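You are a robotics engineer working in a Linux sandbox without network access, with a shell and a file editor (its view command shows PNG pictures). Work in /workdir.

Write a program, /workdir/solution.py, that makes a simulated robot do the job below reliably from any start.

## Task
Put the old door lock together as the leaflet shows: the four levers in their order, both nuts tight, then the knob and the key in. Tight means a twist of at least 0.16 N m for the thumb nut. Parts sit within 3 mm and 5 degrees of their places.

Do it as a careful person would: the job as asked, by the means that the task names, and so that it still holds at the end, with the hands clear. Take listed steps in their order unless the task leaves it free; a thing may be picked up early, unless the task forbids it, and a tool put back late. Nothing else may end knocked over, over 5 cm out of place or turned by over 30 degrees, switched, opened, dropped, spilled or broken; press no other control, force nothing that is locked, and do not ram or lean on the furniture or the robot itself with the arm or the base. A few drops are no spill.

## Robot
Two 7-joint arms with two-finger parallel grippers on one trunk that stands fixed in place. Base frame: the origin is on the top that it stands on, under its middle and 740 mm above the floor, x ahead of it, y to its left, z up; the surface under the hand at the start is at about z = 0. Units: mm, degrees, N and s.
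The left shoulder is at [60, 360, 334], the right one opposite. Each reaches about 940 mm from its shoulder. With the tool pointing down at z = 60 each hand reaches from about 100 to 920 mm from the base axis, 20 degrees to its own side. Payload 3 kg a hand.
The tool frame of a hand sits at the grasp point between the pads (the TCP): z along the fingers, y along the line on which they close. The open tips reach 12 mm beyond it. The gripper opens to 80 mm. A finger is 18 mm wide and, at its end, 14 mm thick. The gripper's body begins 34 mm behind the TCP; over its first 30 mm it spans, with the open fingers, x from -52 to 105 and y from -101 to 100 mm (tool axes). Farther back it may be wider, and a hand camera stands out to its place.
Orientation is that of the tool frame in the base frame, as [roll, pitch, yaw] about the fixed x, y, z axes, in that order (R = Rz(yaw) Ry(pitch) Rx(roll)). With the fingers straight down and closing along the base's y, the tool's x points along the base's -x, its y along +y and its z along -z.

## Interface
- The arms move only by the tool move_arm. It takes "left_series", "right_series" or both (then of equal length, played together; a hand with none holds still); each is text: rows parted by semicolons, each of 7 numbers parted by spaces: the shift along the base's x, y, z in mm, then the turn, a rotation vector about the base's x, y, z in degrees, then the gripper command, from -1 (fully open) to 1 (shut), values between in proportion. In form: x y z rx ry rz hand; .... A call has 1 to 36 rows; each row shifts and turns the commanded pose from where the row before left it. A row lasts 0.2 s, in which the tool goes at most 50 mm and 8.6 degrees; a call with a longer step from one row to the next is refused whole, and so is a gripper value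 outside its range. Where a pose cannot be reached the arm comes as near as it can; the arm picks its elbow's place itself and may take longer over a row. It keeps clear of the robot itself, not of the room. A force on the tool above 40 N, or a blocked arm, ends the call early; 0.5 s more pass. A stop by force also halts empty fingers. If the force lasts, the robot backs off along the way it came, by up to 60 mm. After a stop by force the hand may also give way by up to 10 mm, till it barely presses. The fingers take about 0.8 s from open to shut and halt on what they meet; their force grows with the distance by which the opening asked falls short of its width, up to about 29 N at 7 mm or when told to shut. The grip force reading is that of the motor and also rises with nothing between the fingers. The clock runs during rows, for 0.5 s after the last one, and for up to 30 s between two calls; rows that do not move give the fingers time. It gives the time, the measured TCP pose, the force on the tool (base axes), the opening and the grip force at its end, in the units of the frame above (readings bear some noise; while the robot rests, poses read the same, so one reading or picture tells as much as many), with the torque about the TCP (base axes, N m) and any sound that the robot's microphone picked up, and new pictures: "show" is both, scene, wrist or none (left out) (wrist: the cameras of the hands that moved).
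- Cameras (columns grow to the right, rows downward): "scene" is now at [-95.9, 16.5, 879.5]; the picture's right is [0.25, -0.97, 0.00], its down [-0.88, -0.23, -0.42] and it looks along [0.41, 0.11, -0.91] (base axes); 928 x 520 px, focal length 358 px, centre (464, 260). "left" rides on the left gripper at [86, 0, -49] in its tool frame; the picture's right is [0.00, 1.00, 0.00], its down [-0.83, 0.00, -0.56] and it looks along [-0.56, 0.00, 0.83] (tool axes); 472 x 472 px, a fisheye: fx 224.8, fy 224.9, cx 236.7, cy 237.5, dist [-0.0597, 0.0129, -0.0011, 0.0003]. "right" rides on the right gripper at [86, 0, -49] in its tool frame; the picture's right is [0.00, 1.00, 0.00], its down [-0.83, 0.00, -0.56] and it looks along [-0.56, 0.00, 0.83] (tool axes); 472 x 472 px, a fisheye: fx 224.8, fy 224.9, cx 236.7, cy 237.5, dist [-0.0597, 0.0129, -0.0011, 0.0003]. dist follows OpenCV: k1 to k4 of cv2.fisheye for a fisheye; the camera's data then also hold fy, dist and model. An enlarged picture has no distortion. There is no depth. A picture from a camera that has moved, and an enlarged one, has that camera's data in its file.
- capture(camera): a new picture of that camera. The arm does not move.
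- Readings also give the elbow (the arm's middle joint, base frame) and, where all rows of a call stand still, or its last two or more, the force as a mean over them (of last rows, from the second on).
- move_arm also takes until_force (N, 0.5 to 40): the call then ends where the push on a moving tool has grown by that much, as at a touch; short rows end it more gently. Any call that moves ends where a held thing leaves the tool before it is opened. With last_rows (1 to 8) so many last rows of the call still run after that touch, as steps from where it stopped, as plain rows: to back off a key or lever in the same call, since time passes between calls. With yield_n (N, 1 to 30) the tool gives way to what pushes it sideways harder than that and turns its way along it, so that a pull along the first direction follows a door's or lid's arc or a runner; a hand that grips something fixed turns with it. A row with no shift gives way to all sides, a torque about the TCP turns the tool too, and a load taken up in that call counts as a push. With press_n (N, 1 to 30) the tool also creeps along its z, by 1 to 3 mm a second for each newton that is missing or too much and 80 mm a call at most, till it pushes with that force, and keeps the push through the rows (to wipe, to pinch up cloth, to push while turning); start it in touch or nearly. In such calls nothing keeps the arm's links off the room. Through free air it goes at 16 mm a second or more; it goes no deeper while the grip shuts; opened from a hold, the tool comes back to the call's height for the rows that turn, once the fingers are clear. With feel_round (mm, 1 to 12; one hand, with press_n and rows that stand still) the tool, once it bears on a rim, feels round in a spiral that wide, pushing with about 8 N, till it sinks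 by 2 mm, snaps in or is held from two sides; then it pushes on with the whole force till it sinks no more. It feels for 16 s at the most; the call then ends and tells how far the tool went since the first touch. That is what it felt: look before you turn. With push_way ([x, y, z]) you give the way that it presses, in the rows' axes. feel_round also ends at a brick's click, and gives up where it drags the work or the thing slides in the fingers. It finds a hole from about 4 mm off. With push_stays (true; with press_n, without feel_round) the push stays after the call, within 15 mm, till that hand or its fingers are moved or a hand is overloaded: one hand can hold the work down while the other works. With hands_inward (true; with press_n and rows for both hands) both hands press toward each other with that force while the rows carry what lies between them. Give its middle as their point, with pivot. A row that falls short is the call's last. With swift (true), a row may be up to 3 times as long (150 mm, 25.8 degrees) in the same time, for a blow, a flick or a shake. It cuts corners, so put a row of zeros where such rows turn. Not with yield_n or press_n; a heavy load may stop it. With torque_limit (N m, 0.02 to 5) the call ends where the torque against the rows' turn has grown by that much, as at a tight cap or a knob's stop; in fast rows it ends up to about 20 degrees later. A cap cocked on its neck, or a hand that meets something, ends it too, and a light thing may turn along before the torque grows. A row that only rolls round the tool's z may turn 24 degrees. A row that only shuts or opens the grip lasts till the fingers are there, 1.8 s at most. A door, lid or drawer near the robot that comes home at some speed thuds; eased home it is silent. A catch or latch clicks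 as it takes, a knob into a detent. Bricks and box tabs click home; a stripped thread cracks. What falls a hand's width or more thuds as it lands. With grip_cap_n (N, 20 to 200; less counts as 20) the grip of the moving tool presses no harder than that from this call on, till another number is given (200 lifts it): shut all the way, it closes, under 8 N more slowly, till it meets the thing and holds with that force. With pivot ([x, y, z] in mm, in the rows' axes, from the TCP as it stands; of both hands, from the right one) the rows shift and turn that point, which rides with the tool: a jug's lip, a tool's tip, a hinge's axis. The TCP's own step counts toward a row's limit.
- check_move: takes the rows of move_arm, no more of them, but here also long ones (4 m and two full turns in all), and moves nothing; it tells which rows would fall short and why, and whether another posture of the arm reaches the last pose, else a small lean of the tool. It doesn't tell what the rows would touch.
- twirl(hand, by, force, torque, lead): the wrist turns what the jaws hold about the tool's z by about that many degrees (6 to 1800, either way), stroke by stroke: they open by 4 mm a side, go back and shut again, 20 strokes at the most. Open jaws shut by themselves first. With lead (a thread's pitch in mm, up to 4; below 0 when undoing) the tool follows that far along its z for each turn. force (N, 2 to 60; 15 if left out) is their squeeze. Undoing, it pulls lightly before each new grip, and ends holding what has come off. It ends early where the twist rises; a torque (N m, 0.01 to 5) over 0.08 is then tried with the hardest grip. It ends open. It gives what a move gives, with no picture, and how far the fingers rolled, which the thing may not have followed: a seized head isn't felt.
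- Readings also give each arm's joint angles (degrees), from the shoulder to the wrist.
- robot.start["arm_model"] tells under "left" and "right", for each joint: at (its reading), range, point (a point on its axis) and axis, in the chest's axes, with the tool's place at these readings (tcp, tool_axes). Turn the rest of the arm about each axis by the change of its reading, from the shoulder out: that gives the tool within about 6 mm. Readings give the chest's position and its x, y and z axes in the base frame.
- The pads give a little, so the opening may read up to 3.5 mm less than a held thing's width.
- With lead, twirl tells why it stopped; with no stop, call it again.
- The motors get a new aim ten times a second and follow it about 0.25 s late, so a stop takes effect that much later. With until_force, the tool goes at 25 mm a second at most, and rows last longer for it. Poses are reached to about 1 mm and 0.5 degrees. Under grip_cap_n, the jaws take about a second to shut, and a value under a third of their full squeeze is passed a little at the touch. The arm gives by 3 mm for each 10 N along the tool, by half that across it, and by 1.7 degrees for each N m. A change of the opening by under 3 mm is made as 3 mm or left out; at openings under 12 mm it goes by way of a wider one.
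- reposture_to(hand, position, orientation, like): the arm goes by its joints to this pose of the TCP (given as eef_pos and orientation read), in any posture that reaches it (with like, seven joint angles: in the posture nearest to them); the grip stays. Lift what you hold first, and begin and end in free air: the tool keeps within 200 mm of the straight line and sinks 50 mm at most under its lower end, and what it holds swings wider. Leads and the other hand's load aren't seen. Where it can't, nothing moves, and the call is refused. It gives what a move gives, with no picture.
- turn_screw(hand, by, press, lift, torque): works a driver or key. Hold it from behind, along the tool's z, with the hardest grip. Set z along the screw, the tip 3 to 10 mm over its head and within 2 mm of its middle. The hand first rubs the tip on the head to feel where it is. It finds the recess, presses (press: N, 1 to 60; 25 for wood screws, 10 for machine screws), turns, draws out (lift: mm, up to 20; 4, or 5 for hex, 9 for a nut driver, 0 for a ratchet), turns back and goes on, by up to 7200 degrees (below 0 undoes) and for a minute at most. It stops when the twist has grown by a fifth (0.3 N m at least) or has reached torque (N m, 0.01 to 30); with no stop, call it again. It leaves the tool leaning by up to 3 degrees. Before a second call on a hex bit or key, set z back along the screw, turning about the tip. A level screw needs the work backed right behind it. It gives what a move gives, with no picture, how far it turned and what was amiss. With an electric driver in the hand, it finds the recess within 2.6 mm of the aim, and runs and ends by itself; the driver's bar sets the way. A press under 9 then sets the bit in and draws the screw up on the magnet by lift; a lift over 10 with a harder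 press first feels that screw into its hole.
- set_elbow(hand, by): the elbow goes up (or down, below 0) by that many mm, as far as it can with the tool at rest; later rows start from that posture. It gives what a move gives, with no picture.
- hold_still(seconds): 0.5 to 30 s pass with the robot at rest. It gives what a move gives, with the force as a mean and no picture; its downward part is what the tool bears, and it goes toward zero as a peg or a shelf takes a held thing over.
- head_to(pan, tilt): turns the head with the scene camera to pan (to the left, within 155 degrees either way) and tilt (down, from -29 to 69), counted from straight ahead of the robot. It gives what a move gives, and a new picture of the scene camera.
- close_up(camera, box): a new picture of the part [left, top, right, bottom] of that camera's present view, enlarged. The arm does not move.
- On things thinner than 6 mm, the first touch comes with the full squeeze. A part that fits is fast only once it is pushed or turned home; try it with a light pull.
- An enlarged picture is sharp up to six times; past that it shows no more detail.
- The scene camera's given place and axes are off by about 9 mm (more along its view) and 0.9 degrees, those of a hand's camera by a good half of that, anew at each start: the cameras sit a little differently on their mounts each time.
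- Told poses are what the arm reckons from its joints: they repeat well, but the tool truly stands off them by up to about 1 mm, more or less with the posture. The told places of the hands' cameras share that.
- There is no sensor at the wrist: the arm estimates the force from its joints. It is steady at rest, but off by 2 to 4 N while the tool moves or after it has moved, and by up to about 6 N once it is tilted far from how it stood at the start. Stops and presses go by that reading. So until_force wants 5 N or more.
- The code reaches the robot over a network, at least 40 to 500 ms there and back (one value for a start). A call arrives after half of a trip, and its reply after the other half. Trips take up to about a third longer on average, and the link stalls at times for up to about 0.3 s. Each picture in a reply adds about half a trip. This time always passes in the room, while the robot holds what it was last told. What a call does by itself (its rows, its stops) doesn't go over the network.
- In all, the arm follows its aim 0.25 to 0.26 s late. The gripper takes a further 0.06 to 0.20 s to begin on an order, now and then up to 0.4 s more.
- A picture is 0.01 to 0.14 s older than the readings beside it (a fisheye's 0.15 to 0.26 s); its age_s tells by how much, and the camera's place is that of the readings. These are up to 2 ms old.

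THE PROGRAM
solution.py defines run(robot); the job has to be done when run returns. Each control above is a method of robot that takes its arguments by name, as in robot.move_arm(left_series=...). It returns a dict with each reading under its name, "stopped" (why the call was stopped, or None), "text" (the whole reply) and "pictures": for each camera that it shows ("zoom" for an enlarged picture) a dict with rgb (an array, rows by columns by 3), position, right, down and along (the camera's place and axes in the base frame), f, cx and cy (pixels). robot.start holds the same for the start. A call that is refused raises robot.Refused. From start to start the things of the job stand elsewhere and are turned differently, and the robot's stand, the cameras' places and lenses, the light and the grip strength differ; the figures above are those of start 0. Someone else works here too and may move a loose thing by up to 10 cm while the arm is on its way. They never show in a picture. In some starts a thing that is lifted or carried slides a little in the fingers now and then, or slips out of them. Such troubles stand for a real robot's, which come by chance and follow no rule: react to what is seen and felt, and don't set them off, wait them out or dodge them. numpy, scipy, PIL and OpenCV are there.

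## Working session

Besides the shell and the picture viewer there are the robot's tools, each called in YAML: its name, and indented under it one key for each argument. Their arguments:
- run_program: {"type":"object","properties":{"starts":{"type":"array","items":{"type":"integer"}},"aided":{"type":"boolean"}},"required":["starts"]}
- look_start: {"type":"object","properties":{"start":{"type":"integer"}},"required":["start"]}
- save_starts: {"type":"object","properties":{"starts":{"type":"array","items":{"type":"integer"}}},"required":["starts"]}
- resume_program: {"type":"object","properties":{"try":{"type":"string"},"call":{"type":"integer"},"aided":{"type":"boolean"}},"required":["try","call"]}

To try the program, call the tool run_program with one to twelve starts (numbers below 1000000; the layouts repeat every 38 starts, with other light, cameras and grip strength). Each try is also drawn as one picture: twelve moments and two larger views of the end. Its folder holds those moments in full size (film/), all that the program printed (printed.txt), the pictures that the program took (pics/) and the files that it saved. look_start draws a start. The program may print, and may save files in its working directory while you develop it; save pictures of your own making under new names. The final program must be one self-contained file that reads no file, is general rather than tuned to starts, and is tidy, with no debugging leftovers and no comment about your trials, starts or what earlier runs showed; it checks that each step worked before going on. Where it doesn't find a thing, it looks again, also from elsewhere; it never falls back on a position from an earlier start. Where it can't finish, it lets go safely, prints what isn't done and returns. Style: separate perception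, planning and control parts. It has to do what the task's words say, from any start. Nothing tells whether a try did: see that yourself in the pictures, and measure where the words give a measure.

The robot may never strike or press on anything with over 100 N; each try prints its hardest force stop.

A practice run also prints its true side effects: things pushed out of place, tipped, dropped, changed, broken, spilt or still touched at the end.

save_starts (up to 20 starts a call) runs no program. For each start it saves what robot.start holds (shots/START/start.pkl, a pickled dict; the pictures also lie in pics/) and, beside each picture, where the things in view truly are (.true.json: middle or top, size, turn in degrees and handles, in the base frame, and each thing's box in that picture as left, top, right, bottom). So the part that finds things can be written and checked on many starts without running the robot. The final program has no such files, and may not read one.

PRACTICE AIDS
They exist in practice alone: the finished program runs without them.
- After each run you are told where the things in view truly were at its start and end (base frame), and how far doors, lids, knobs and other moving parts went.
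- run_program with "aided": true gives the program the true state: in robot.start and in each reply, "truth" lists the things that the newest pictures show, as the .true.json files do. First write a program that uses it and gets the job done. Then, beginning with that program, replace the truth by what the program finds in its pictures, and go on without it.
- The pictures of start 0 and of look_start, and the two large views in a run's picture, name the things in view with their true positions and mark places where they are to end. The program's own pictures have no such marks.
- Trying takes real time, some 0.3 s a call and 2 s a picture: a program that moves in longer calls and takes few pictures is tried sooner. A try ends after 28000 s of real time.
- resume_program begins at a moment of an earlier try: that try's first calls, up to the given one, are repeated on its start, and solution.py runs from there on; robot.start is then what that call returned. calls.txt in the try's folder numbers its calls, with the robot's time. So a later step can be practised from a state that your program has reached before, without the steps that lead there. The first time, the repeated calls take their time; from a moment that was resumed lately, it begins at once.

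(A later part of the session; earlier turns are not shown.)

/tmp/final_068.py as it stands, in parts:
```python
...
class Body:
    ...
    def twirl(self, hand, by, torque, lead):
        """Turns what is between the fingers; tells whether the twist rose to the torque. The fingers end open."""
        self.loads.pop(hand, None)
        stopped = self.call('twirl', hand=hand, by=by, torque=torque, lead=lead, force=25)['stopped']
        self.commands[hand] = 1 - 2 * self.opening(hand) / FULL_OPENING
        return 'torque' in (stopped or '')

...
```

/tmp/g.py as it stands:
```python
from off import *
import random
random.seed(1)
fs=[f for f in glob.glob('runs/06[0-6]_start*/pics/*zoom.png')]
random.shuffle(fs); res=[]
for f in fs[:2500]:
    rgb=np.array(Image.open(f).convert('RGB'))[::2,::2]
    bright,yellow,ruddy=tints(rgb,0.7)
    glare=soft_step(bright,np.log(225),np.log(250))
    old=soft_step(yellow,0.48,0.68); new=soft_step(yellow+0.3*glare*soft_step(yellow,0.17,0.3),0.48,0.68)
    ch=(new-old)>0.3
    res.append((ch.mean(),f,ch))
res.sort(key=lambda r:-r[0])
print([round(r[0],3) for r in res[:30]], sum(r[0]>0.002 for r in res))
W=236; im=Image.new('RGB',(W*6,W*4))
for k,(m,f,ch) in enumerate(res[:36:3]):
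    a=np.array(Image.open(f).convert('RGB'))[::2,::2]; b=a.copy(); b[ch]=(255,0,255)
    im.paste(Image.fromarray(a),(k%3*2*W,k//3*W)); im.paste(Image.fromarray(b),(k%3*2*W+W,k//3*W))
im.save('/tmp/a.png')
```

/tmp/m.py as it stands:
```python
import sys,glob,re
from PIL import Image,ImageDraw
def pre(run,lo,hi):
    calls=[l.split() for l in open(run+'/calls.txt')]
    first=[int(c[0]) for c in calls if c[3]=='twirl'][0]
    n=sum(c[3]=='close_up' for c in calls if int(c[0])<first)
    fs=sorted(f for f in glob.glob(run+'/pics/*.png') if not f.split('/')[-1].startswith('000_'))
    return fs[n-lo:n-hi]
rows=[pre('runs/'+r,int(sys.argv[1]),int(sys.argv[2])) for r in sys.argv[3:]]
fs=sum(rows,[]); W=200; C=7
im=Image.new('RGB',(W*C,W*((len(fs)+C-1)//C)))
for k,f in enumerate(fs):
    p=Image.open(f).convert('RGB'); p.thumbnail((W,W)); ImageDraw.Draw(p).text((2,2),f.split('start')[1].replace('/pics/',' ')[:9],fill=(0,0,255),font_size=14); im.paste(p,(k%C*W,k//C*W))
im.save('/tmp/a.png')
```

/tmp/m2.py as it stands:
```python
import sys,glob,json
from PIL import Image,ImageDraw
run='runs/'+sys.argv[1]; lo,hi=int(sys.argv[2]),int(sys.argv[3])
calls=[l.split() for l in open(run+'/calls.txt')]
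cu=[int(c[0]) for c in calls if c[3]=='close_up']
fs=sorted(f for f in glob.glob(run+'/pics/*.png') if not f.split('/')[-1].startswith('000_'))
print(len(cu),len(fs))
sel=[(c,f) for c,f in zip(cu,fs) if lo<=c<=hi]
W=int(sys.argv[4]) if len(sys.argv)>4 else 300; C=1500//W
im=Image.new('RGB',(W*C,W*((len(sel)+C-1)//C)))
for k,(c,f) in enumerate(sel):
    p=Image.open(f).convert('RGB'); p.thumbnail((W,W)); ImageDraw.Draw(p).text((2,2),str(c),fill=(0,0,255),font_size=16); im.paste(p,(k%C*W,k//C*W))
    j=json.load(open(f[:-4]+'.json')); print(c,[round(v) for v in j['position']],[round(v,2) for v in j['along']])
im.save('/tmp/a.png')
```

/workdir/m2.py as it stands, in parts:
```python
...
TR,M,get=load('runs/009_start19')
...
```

View /tmp/a.png

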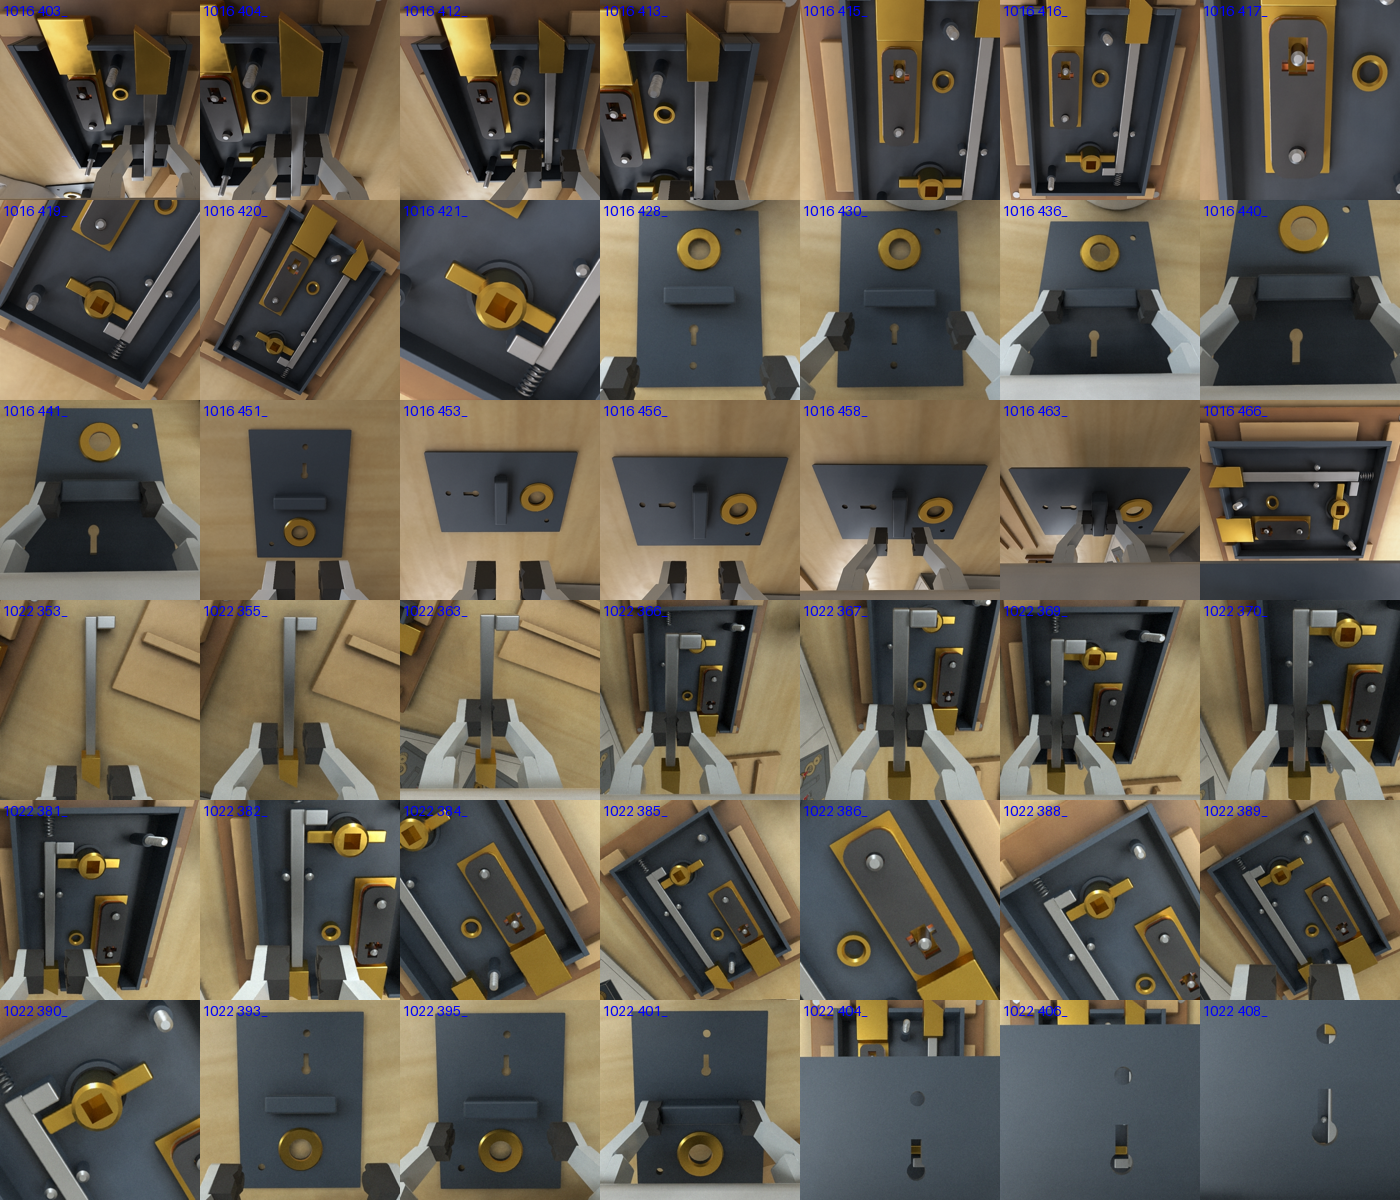

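run_program:
  starts: [1029,1032,1035,1002,1005,1008]

```text
start 1029: the program ran to its end; ended at 1678 s after 693 calls; force stops 0; side effects: none; picture: runs/069_start1029/film.png
truly, at the start (base frame, mm): dead bolt middle [304.0, 68.0, 25.0], turned -164.0 degrees; brass lock lever middle [319.0, 189.0, 16.0], turned 9.0 degrees; steel lock lever middle [336.0, 91.0, 16.0], turned 9.0 degrees; copper lock lever middle [311.0, 239.0, 16.0], turned 9.0 degrees; black lock lever middle [328.0, 140.0, 16.0], turned 9.0 degrees; latch bolt middle [230.0, 185.0, 14.0], turned -44.0 degrees; brass follower middle [486.0, -110.0, 11.0], turned 41.0 degrees; lock cover middle [127.0, -533.0, 9.0], turned 79.0 degrees; white door knob middle [203.0, -221.0, 33.0], turned -42.0 degrees; iron door key middle [330.0, -540.0, 43.0], turned -109.0 degrees; thumb nut middle [432.0, -646.0, 8.0], turned 8.0 degrees; thumb nut middle [516.0, -444.0, 8.0], turned 97.0 degrees; knob block middle [346.0, -494.0, 13.0], turned -109.0 degrees; leaflet middle [636.0, -193.0, 133.0], turned -90.0 degrees; lock parts board middle [334.0, 116.0, 8.0], turned -81.0 degrees; lock case middle [350.0, -200.0, 30.0], turned -90.0 degrees
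truly, at the end (base frame, mm): dead bolt middle [328.0, -162.0, 24.0], turned -90.0 degrees; brass lock lever middle [328.0, -181.0, 20.0], turned -89.0 degrees; brass follower middle [350.0, -240.0, 27.0], turned -90.0 degrees; lock cover middle [349.0, -201.0, 43.0], turned -90.0 degrees; white door knob middle [350.0, -240.0, 53.0], turned -180.0 degrees; iron door key middle [355.0, -173.0, 54.0], turned -91.0 degrees; thumb nut middle [316.0, -256.0, 45.0], turned 127.0 degrees; thumb nut middle [355.0, -142.0, 45.0], turned -20.0 degrees

start 1032: the program ran to its end; ended at 1973 s after 749 calls; force stops 0; side effects: none; picture: runs/069_start1032/film.png
truly, at the start (base frame, mm): dead bolt middle [327.0, 338.0, 22.0], turned -171.0 degrees; brass lock lever middle [249.0, 436.0, 16.0], turned 18.0 degrees; steel lock lever middle [279.0, 341.0, 16.0], turned 18.0 degrees; copper lock lever middle [233.0, 484.0, 16.0], turned 18.0 degrees; black lock lever middle [264.0, 389.0, 16.0], turned 18.0 degrees; latch bolt middle [165.0, 520.0, 12.0], turned 113.0 degrees; brass follower middle [188.0, 78.0, 11.0], turned -139.0 degrees; lock cover middle [162.0, -172.0, 9.0], turned 118.0 degrees; white door knob middle [406.0, -73.0, 33.0], turned -135.0 degrees; iron door key middle [404.0, -254.0, 43.0], turned -114.0 degrees; thumb nut middle [284.0, -388.0, 8.0], turned -96.0 degrees; thumb nut middle [233.0, -48.0, 8.0], turned -148.0 degrees; leaflet middle [580.0, 137.0, 133.0], turned -92.0 degrees; lock case middle [350.0, 50.0, 30.0], turned -90.0 degrees; knob block middle [424.0, -210.0, 13.0], turned -114.0 degrees; lock parts board middle [273.0, 365.0, 8.0], turned -72.0 degrees
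truly, at the end (base frame, mm): dead bolt middle [329.0, 88.0, 24.0], turned -91.0 degrees; brass lock lever middle [328.0, 69.0, 20.0], turned -90.0 degrees; steel lock lever middle [329.0, 69.0, 23.0], turned -91.0 degrees; copper lock lever middle [328.0, 69.0, 25.0], turned -89.0 degrees; black lock lever middle [328.0, 69.0, 28.0], turned -90.0 degrees; latch bolt middle [374.0, 65.0, 22.0], turned -90.0 degrees; brass follower middle [349.0, 9.0, 27.0], turned 88.0 degrees; lock cover middle [350.0, 50.0, 43.0], turned -91.0 degrees; white door knob middle [349.0, 9.0, 53.0], turned -2.0 degrees; iron door key middle [355.0, 77.0, 54.0], turned -92.0 degrees; thumb nut middle [356.0, 108.0, 45.0], turned 75.0 degrees; thumb nut middle [315.0, -6.0, 45.0], turned 111.0 degrees

start 1035: the program ran to its end; ended at 1494 s after 637 calls; force stops 0; side effects: none; picture: runs/069_start1035/film.png
truly, at the start (base frame, mm): dead bolt middle [358.0, 234.0, 21.0], turned 138.0 degrees; brass lock lever middle [325.0, 293.0, 16.0], turned -15.0 degrees; steel lock lever middle [298.0, 197.0, 16.0], turned -15.0 degrees; copper lock lever middle [338.0, 342.0, 16.0], turned -15.0 degrees; black lock lever middle [310.0, 246.0, 16.0], turned -16.0 degrees; latch bolt middle [277.0, 327.0, 14.0], turned -104.0 degrees; brass follower middle [336.0, -238.0, 11.0], turned -130.0 degrees; lock cover middle [184.0, -558.0, 9.0], turned -176.0 degrees; white door knob middle [141.0, -231.0, 33.0], turned -25.0 degrees; iron door key middle [235.0, -391.0, 43.0], turned -98.0 degrees; thumb nut middle [378.0, -151.0, 8.0], turned -116.0 degrees; thumb nut middle [41.0, -477.0, 8.0], turned -109.0 degrees; leaflet middle [543.0, -18.0, 133.0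], turned -90.0 degrees; lock parts board middle [307.0, 221.0, 8.0], turned -105.0 degrees; knob block middle [242.0, -343.0, 13.0], turned -98.0 degrees; lock case middle [250.0, -100.0, 30.0], turned -90.0 degrees
truly, at the end (base frame, mm): dead bolt middle [229.0, -62.0, 24.0], turned -91.0 degrees; brass lock lever middle [228.0, -81.0, 20.0], turned -92.0 degrees; steel lock lever middle [229.0, -81.0, 23.0], turned -92.0 degrees; copper lock lever middle [228.0, -81.0, 25.0], turned -90.0 degrees; black lock lever middle [229.0, -81.0, 28.0], turned -91.0 degrees; latch bolt middle [274.0, -84.0, 22.0], turned -91.0 degrees; brass follower middle [250.0, -140.0, 27.0], turned -91.0 degrees; lock cover middle [251.0, -101.0, 43.0], turned -91.0 degrees; white door knob middle [251.0, -141.0, 53.0], turned 179.0 degrees; iron door key middle [256.0, -72.0, 54.0], turned -91.0 degrees; thumb nut middle [215.0, -156.0, 45.0], turned -157.0 degrees; thumb nut middle [256.0, -42.0, 45.0], turned 142.0 degrees

start 1002: the program ran to its end; ended at 1533 s after 726 calls; force stops 0; side effects: none; picture: runs/069_start1002/film.png
truly, at the start (base frame, mm): dead bolt middle [372.0, 393.0, 16.0], turned -53.0 degrees; brass lock lever middle [295.0, 353.0, 16.0], turned -22.0 degrees; steel lock lever middle [258.0, 260.0, 16.0], turned -22.0 degrees; copper lock lever middle [314.0, 399.0, 16.0], turned -22.0 degrees; black lock lever middle [277.0, 307.0, 16.0], turned -22.0 degrees; latch bolt middle [341.0, 220.0, 11.0], turned 40.0 degrees; brass follower middle [513.0, 327.0, 11.0], turned 176.0 degrees; lock cover middle [324.0, -276.0, 9.0], turned -88.0 degrees; white door knob middle [91.0, -228.0, 33.0], turned -140.0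 degrees; iron door key middle [471.0, -246.0, 43.0], turned -102.0 degrees; thumb nut middle [199.0, 61.0, 8.0], turned 47.0 degrees; thumb nut middle [259.0, -419.0, 8.0], turned -124.0 degrees; leaflet middle [653.0, -25.0, 133.0], turned -93.0 degrees; knob block middle [481.0, -198.0, 13.0], turned -102.0 degrees; lock case middle [350.0, 0.0, 30.0], turned -90.0 degrees; lock parts board middle [269.0, 283.0, 8.0], turned -112.0 degrees
truly, at the end (base frame, mm): dead bolt middle [329.0, 39.0, 24.0], turned -91.0 degrees; brass lock lever middle [329.0, 20.0, 20.0], turned -91.0 degrees; steel lock lever middle [329.0, 19.0, 23.0], turned -91.0 degrees; copper lock lever middle [329.0, 19.0, 25.0], turned -91.0 degrees; black lock lever middle [329.0, 19.0, 28.0], turned -91.0 degrees; latch bolt middle [374.0, 17.0, 22.0], turned -90.0 degrees; brass follower middle [350.0, -39.0, 27.0], turned -90.0 degrees; lock cover middle [350.0, 0.0, 43.0], turned -90.0 degrees; white door knob middle [350.0, -39.0, 53.0], turned 180.0 degrees; iron door key middle [355.0, 27.0, 54.0], turned -90.0 degrees; thumb nut middle [356.0, 58.0, 45.0], turned -1.0 degrees; thumb nut middle [316.0, -56.0, 45.0], turned -166.0 degrees

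start 1005: the program ran to its end; ended at 1716 s after 661 calls; force stops 0; side effects: none; picture: runs/069_start1005/film.png
truly, at the start (base frame, mm): dead bolt middle [202.0, 290.0, 26.0], turned -167.0 degrees; brass lock lever middle [217.0, 242.0, 16.0], turned 3.0 degrees; steel lock lever middle [222.0, 143.0, 16.0], turned 3.0 degrees; black lock lever middle [222.0, 194.0, 16.0], turned 3.0 degrees; latch bolt middle [119.0, 175.0, 14.0], turned 14.0 degrees; brass follower middle [467.0, -75.0, 11.0], turned -141.0 degrees; lock cover middle [316.0, -361.0, 9.0], turned -83.0 degrees; white door knob middle [167.0, -175.0, 33.0], turned -47.0 degrees; iron door key middle [426.0, -370.0, 43.0], turned -95.0 degrees; thumb nut middle [551.0, -428.0, 8.0], turned 72.0 degrees; thumb nut middle [391.0, -487.0, 8.0], turned 157.0 degrees; leaflet middle [621.0, -27.0, 133.0], turned -94.0 degrees; knob block middle [429.0, -322.0, 13.0], turned -95.0 degrees; lock case middle [350.0, -100.0, 30.0], turned -90.0 degrees; lock parts board middle [223.0, 168.0, 8.0], turned -87.0 degrees
truly, at the end (base frame, mm): dead bolt middle [328.0, -62.0, 24.0], turned -90.0 degrees; brass follower middle [350.0, -140.0, 27.0], turned 90.0 degrees; lock cover middle [351.0, -101.0, 43.0], turned -90.0 degrees; white door knob middle [350.0, -141.0, 53.0], turned -90.0 degrees; iron door key middle [356.0, -73.0, 54.0], turned -90.0 degrees; thumb nut middle [316.0, -156.0, 45.0], turned -29.0 degrees; thumb nut middle [356.0, -42.0, 45.0], turned 170.0 degrees

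start 1008: the program ran to its end; ended at 1460 s after 608 calls; force stops 0; side effects: none; picture: runs/069_start1008/film.png
truly, at the start (base frame, mm): dead bolt middle [224.0, 205.0, 8.0], turned -38.0 degrees; brass lock lever middle [361.0, 454.0, 16.0], turned -5.0 degrees; steel lock lever middle [351.0, 354.0, 16.0], turned -5.0 degrees; copper lock lever middle [365.0, 503.0, 16.0], turned -5.0 degrees; black lock lever middle [355.0, 404.0, 16.0], turned -5.0 degrees; latch bolt middle [289.0, 400.0, 15.0], turned 49.0 degrees; brass follower middle [451.0, -13.0, 11.0], turned 42.0 degrees; lock cover middle [300.0, -177.0, 9.0], turned -97.0 degrees; white door knob middle [118.0, -64.0, 33.0], turned 139.0 degrees; iron door key middle [441.0, -236.0, 43.0], turned -88.0 degrees; thumb nut middle [229.0, 88.0, 8.0], turned 71.0 degrees; thumb nut middle [328.0, -369.0, 8.0], turned -58.0 degrees; leaflet middle [617.0, -19.0, 133.0], turned -81.0 degrees; lock parts board middle [355.0, 378.0, 8.0], turned -95.0 degrees; knob block middle [439.0, -188.0, 13.0], turned -88.0 degrees; lock case middle [350.0, 50.0, 30.0], turned -90.0 degrees
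truly, at the end (base frame, mm): dead bolt middle [328.0, 89.0, 24.0], turned -90.0 degrees; brass lock lever middle [328.0, 68.0, 20.0], turned -90.0 degrees; steel lock lever middle [329.0, 68.0, 23.0], turned -90.0 degrees; copper lock lever middle [328.0, 68.0, 25.0], turned -90.0 degrees; black lock lever middle [328.0, 69.0, 28.0], turned -90.0 degrees; latch bolt middle [374.0, 66.0, 22.0], turned -89.0 degrees; brass follower middle [350.0, 10.0, 27.0], turned 90.0 degrees; lock cover middle [350.0, 51.0, 43.0], turned -89.0 degrees; white door knob middle [351.0, 11.0, 53.0], turned 91.0 degrees; iron door key middle [355.0, 78.0, 54.0], turned -87.0 degrees; thumb nut middle [316.0, -6.0, 45.0], turned -54.0 degrees; thumb nut middle [355.0, 108.0, 45.0], turned -135.0 degrees
```

```bash
cd /workdir; for r in runs/069_*; do echo $r $(grep twirl $r/calls.txt | awk '{printf "%s ",$1}') "| printed: $(cat $r/printed.txt)"; done; python3 /tmp/m.py 30 9 069_start1029 069_start1005; cp /tmp/a.png /tmp/a1.png; python3 /tmp/m2.py 068_start1016 470 680 150 | head -1; cp /tmp/a.png /tmp/a2.png; cmp solution.py /tmp/final_068.py && echo same
```

```text
runs/069_start1002 437 439 441 443 495 497 499 501 | printed: 
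runs/069_start1005 452 454 456 458 485 487 489 491 493 495 497 | printed: 
runs/069_start1008 479 481 483 485 520 522 524 526 | printed: 
runs/069_start1029 525 527 529 531 589 591 593 595 | printed: 
runs/069_start1032 477 479 481 504 505 506 617 619 621 623 655 657 659 661 | printed: 
runs/069_start1035 472 474 476 478 516 518 520 522 | printed: 
254 254
same
```

View /tmp/a1.png

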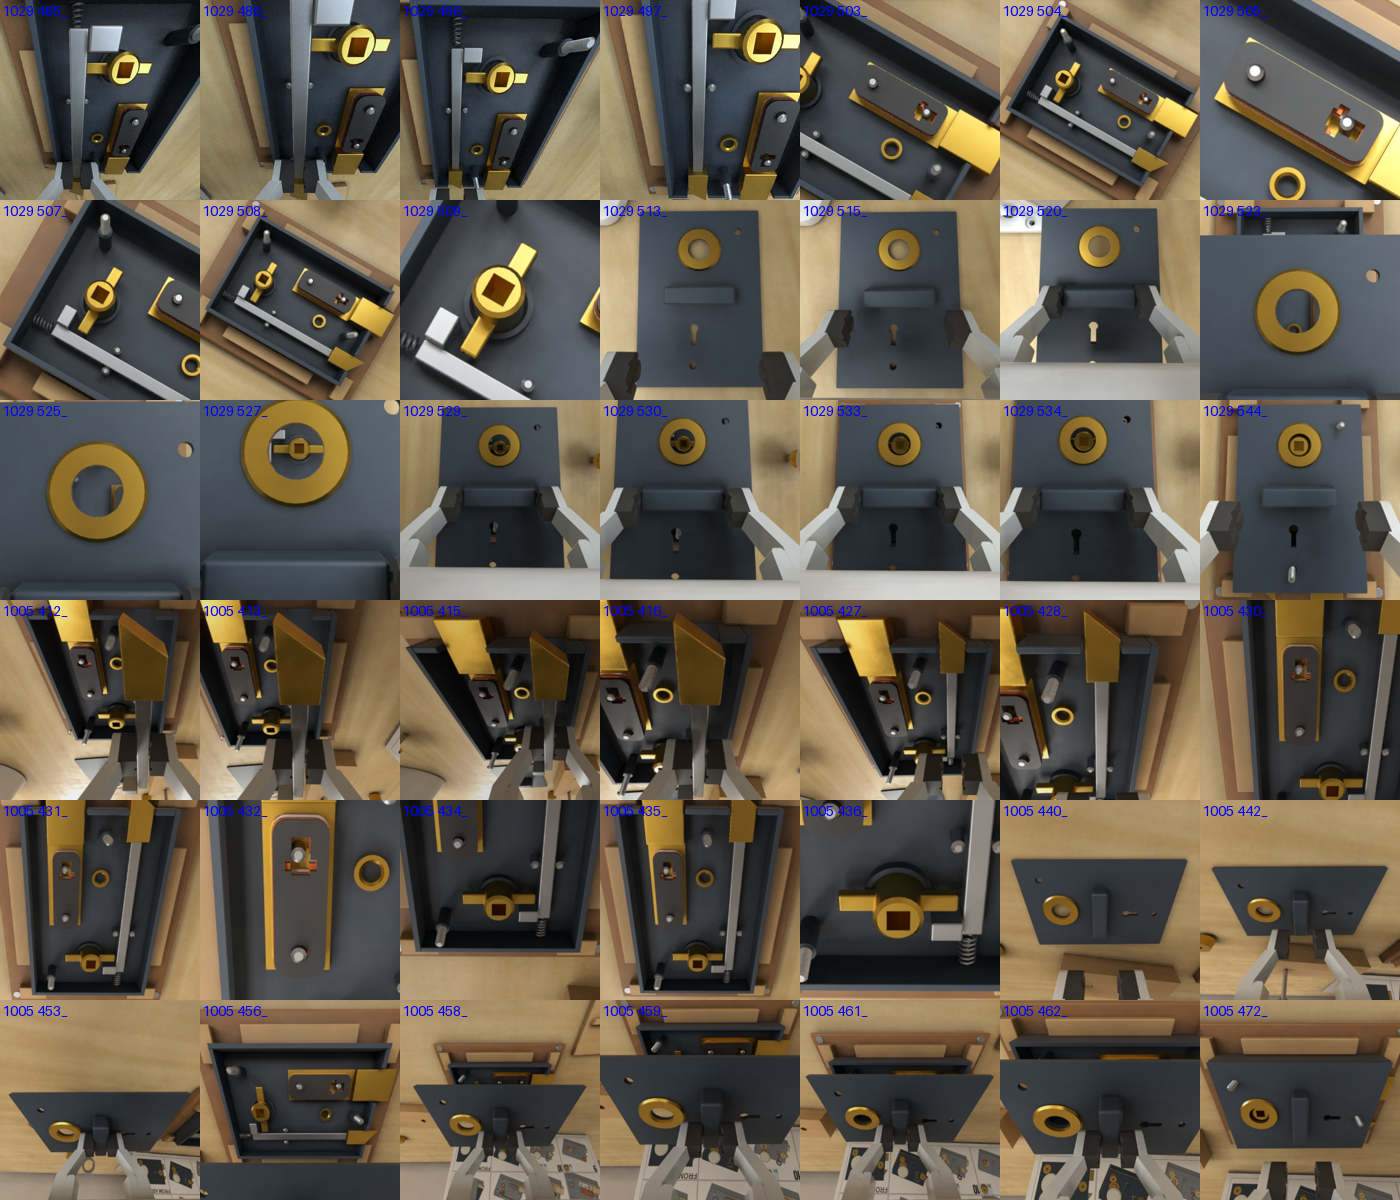

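View /tmp/a2.png

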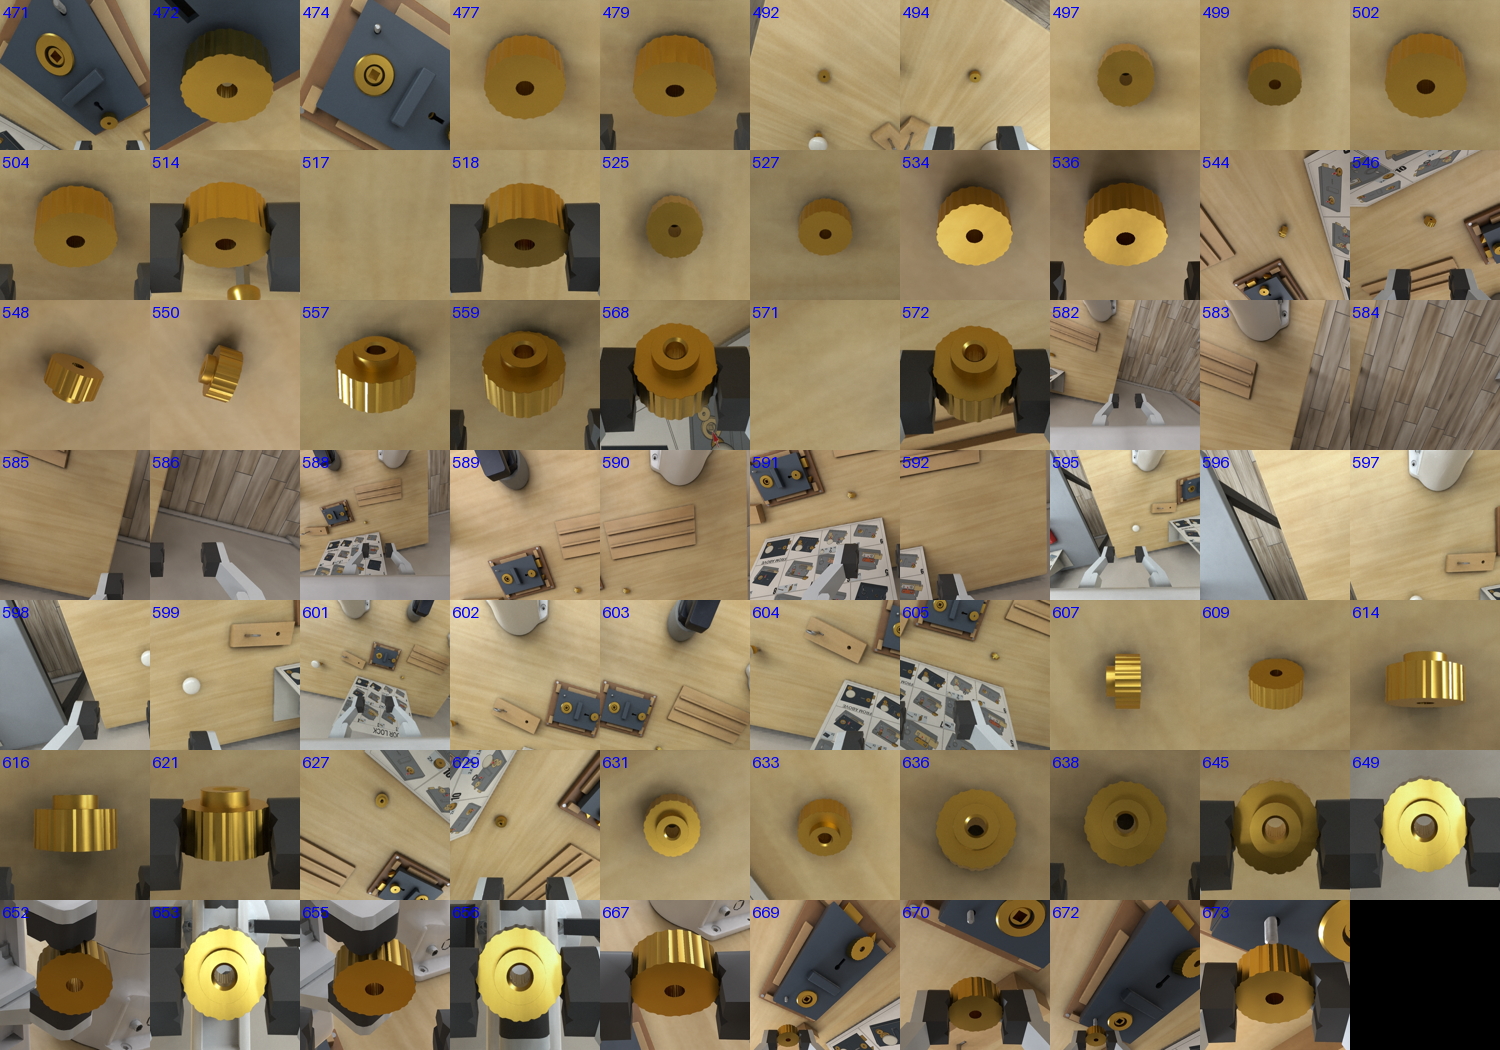

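```bash
cd /workdir; python3 /tmp/m2.py 069_start1032 440 616 150 | head -1; sed -n 484,500p runs/069_start1005/calls.txt | tr '\n' ';'; cat > solution.py <<'E'
def run(robot):
    state = robot.start
    print('LAST', state['stopped'], '|', state['text'][:700])
    hand = min(('left', 'right'), key=lambda h: state[h + '_eef_pos'][2])
    for torque in (0.16, 0.16, 0.18):
        reply = robot.twirl(hand=hand, by=45, torque=torque, lead=0.8, force=25)
        print(torque, reply['stopped'], reply.get('fingers rolled'), reply[hand + '_eef_pos'], reply[hand + '_wrist_torque'])
E
grep -n "^THREAD_PITCH\|THREAD_PITCH *=\|THREAD_PITCH," /tmp/final_068.py | head -3
```

```text
250 250
484 1091.8 s move_arm;485 1134.1 s twirl;486 1135.0 s move_arm;487 1186.8 s twirl;488 1188.0 s move_arm;489 1241.1 s twirl;490 1242.1 s move_arm;491 1302.1 s twirl;492 1303.1 s move_arm;493 1382.2 s twirl;494 1383.2 s move_arm;495 1393.3 s twirl;496 1394.3 s move_arm;497 1406.3 s twirl;498 1407.8 s move_arm;499 1408.1 s close_up;500 1408.5 s close_up;451:THREAD_PITCH = 1.0
```

View /tmp/a.png

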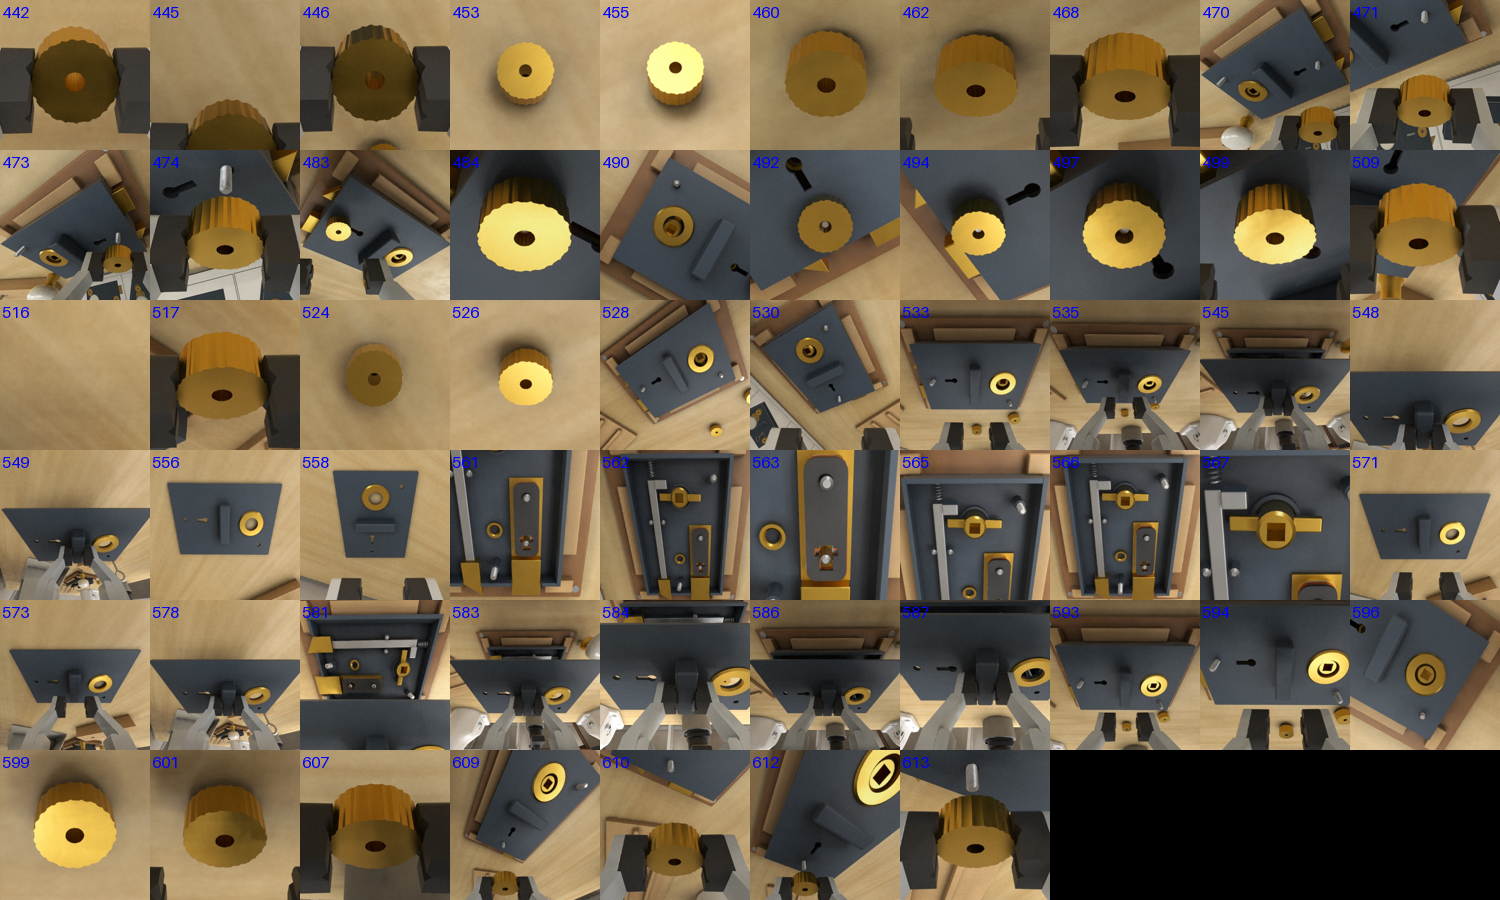

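```bash
cd /workdir; sed -i 's/lead=0.8/lead=1.0/' solution.py; cat solution.py
```

```text
def run(robot):
    state = robot.start
    print('LAST', state['stopped'], '|', state['text'][:700])
    hand = min(('left', 'right'), key=lambda h: state[h + '_eef_pos'][2])
    for torque in (0.16, 0.16, 0.18):
        reply = robot.twirl(hand=hand, by=45, torque=torque, lead=1.0, force=25)
        print(torque, reply['stopped'], reply.get('fingers rolled'), reply[hand + '_eef_pos'], reply[hand + '_wrist_torque'])
```

resume_program:
  try: "069_start1005"
  call: 497

```text
start 1005: the program ran to its end; ended at 1387 s after 3 calls; force stops 0; side effects: none; picture: runs/070_start1005/film.png
truly, at the start (base frame, mm): dead bolt middle [202.0, 290.0, 26.0], turned -167.0 degrees; brass lock lever middle [217.0, 242.0, 16.0], turned 3.0 degrees; steel lock lever middle [222.0, 143.0, 16.0], turned 3.0 degrees; black lock lever middle [222.0, 194.0, 16.0], turned 3.0 degrees; latch bolt middle [119.0, 175.0, 14.0], turned 14.0 degrees; brass follower middle [467.0, -75.0, 11.0], turned -141.0 degrees; lock cover middle [316.0, -361.0, 9.0], turned -83.0 degrees; white door knob middle [167.0, -175.0, 33.0], turned -47.0 degrees; iron door key middle [426.0, -370.0, 43.0], turned -95.0 degrees; thumb nut middle [551.0, -428.0, 8.0], turned 72.0 degrees; thumb nut middle [391.0, -487.0, 8.0], turned 157.0 degrees; leaflet middle [621.0, -27.0, 133.0], turned -94.0 degrees; knob block middle [429.0, -322.0, 13.0], turned -95.0 degrees; lock case middle [350.0, -100.0, 30.0], turned -90.0 degrees; lock parts board middle [223.0, 168.0, 8.0], turned -87.0 degrees
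truly, at the end (base frame, mm): dead bolt middle [328.0, -62.0, 24.0], turned -90.0 degrees; brass follower middle [351.0, -140.0, 27.0], turned 91.0 degrees; lock cover middle [351.0, -101.0, 43.0], turned -90.0 degrees; white door knob middle [167.0, -175.0, 33.0], turned -47.0 degrees; iron door key middle [426.0, -370.0, 43.0], turned -95.0 degrees; thumb nut middle [317.0, -157.0, 45.0], turned 23.0 degrees; thumb nut middle [356.0, -43.0, 45.0], turned 156.0 degrees; lock case middle [351.0, -101.0, 30.0], turned -90.0 degrees; knob block middle [429.0, -322.0, 13.0], turned -95.0 degrees; leaflet middle [621.0, -27.0, 133.0], turned -94.0 degrees; lock parts board middle [223.0, 168.0, 8.0], turned -87.0 degrees
LAST the jaws are shut, and hold nothing | time_s: 1379.8
left_eef_pos: [364.1, 577.1, 496.0]
left_orientation: [179.9, -18.0, -164.9]
left_contact_force: [-0.8, 1.9, 0.5]
left_mean force: [-0.8, 2.04, 0.5]
left_wrist_torque: [-0.3, -0.15, 0.16]
left_finger_gap: 18.6
left_gripper_force: 0.0
left_joint angles: [-32.4, -21.3, 0.1, 114.6, -5.4, 103.9, -17.7]
left_elbow: [28.1, 340.1, 658.1]
right_eef_pos: [316.6, -156.3, 66.0]
right_orientation: [179.6, -0.6, 56.1]
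right_contact_force: [-0.5, 0.1, -1.8]
right_mean force: [-0.52, -0.03, -1.71]
right_wrist_torque: [0.03, -0.29, -0.11]
right_finger_gap: 0.0
right_gripper_force: 6.4
right_joint angles: [119.8, 18.9, -65.1, 162.6, 63.5, 18.7, 117.8]
right_elbow: [57.9, -206.0, 622.1]
chest p
0.16 the jaws are shut, and hold nothing 0.0 [316.6, -156.3, 66.0] [0.04, -0.29, -0.11]
0.16 the jaws are shut, and hold nothing 0.0 [316.6, -156.3, 66.0] [0.04, -0.28, -0.11]
0.18 the jaws are shut, and hold nothing 0.0 [316.6, -156.3, 66.0] [0.03, -0.3, -0.12]
```

```bash
cd /workdir; cp /tmp/final_068.py solution.py; wc -l solution.py
```

```text
2771 solution.py
```

```bash
cd /workdir; cmp solution.py /tmp/final_068.py && echo restored; grep -h "\] twirl" runs/0[56]*/log.txt | sed -E 's/^\[[^]]*\] twirl //; s/<.*//; s/ -?[0-9.]+ *$//' | sed -E 's/[0-9]+\.[0-9]{3,}/N/g' | sort | uniq -c | sort -rn | head -20; echo; grep -h "\] twirl 90 " runs/0[456]*/log.txt | cut -c1-220 | head -20; sed -n 497,512p runs/069_start1005/calls.txt | tr '\n' ';'; python3 /tmp/m2.py 069_start1005 480 506 300
```

```text
restored
    248 720 0.25 None
     83 720 0.25 the twist at the wrist rose to the torque asked for
      2 -1440 0.60 None
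      1 -1440 0.60 it has come off its thread and is still held

497 1406.3 s twirl;498 1407.8 s move_arm;499 1408.1 s close_up;500 1408.5 s close_up;501 1413.7 s reposture_to;502 1413.9 s close_up;503 1419.4 s reposture_to;504 1423.2 s reposture_to;505 1425.7 s reposture_to;506 1427.1 s move_arm;507 1427.4 s close_up;508 1430.5 s move_arm;509 1430.7 s close_up;510 1432.0 s move_arm;511 1433.0 s move_arm;512 1433.9 s move_arm;224 224
480 [356, -82, 125] [-0.27, -0.49, -0.83]
481 [356, -82, 125] [-0.27, -0.49, -0.83]
499 [251, -212, 147] [0.42, 0.37, -0.83]
500 [251, -212, 147] [0.42, 0.37, -0.83]
502 [349, -136, 256] [0.26, 0.15, -0.95]
```

View /tmp/a.png

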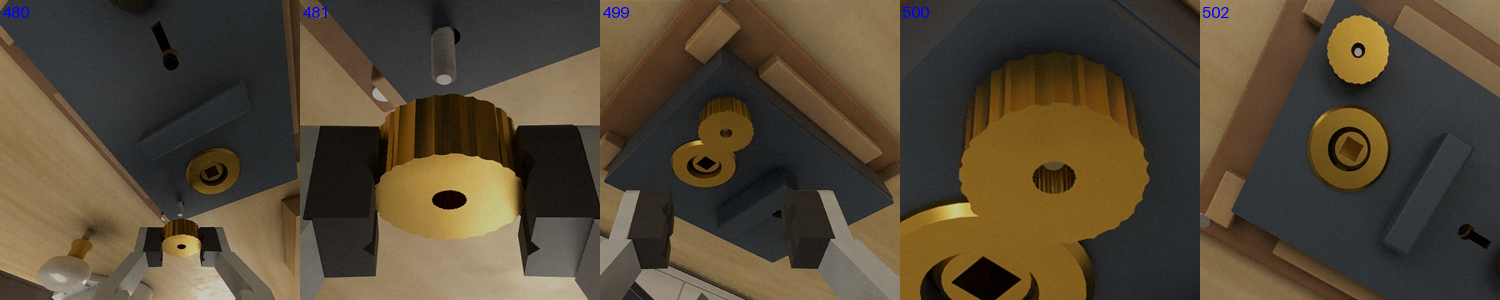

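```bash
cd /workdir; for r in runs/*; do [ -f $r/log.txt ] || echo -n "${r#runs/}($(wc -l < $r/calls.txt 2>/dev/null)) "; done; echo; python3 - <<'E'
import ast,re
s=open('solution.py').read(); t=ast.parse(s)
print([ast.unparse(n) for n in t.body if isinstance(n,(ast.Import,ast.ImportFrom))])
print('leftovers:',re.findall(r'(?i)#dev|truth|\bopen\(|pickle|\btrial|start \d+|earlier run',s), 'prints:',s.count('print('))
E
cmp solution.py runs/069_start1008/solution.py && echo "same as last tested"
```

```text
002_start1() 004_start0(10) 005_start0(22) 006_start16(95) 007_start2(16) 007_start9(16) 008_start0(24) 008_start1(24) 008_start10(24) 008_start11(24) 008_start2(24) 008_start3(24) 008_start4(24) 008_start5(24) 008_start6(24) 008_start7(24) 008_start8(24) 008_start9(24) 009_start19(117) 010_start19(83) 011_start19(137) 048_start14() 065_start1000(798) 065_start1003(760) 065_start1006(660) 065_start1009(768) 065_start1012(602) 065_start1015(618) 066_start1018(611) 066_start1021(814) 066_start1024(620) 066_start1028(684) 066_start1031(627) 066_start1034(619) 067_start1001(627) 067_start1004(627) 067_start1007(580) 067_start1010(555) 067_start1018(690) 067_start1031(629) 068_start1013(653) 068_start1016(789) 068_start1019(668) 068_start1022(545) 068_start1025(601) 068_start1031(704) 069_start1002(721) 069_start1005(657) 069_start1008(608) 069_start1029(693) 069_start1032(747) 069_start1035(636) 070_start1005(500) 
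['import contextlib', 'import functools', 'import heapq', 'import itertools', 'from collections import namedtuple', 'import cv2', 'import numpy as np', 'from scipy.optimize import least_squares', 'from scipy.spatial import ConvexHull, cKDTree', 'from scipy.spatial.transform import Rotation']
leftovers: [] prints: 1
same as last testedbash: runs/002_start1/calls.txt: No such file or directory
bash: runs/048_start14/calls.txt: No such file or directory
```

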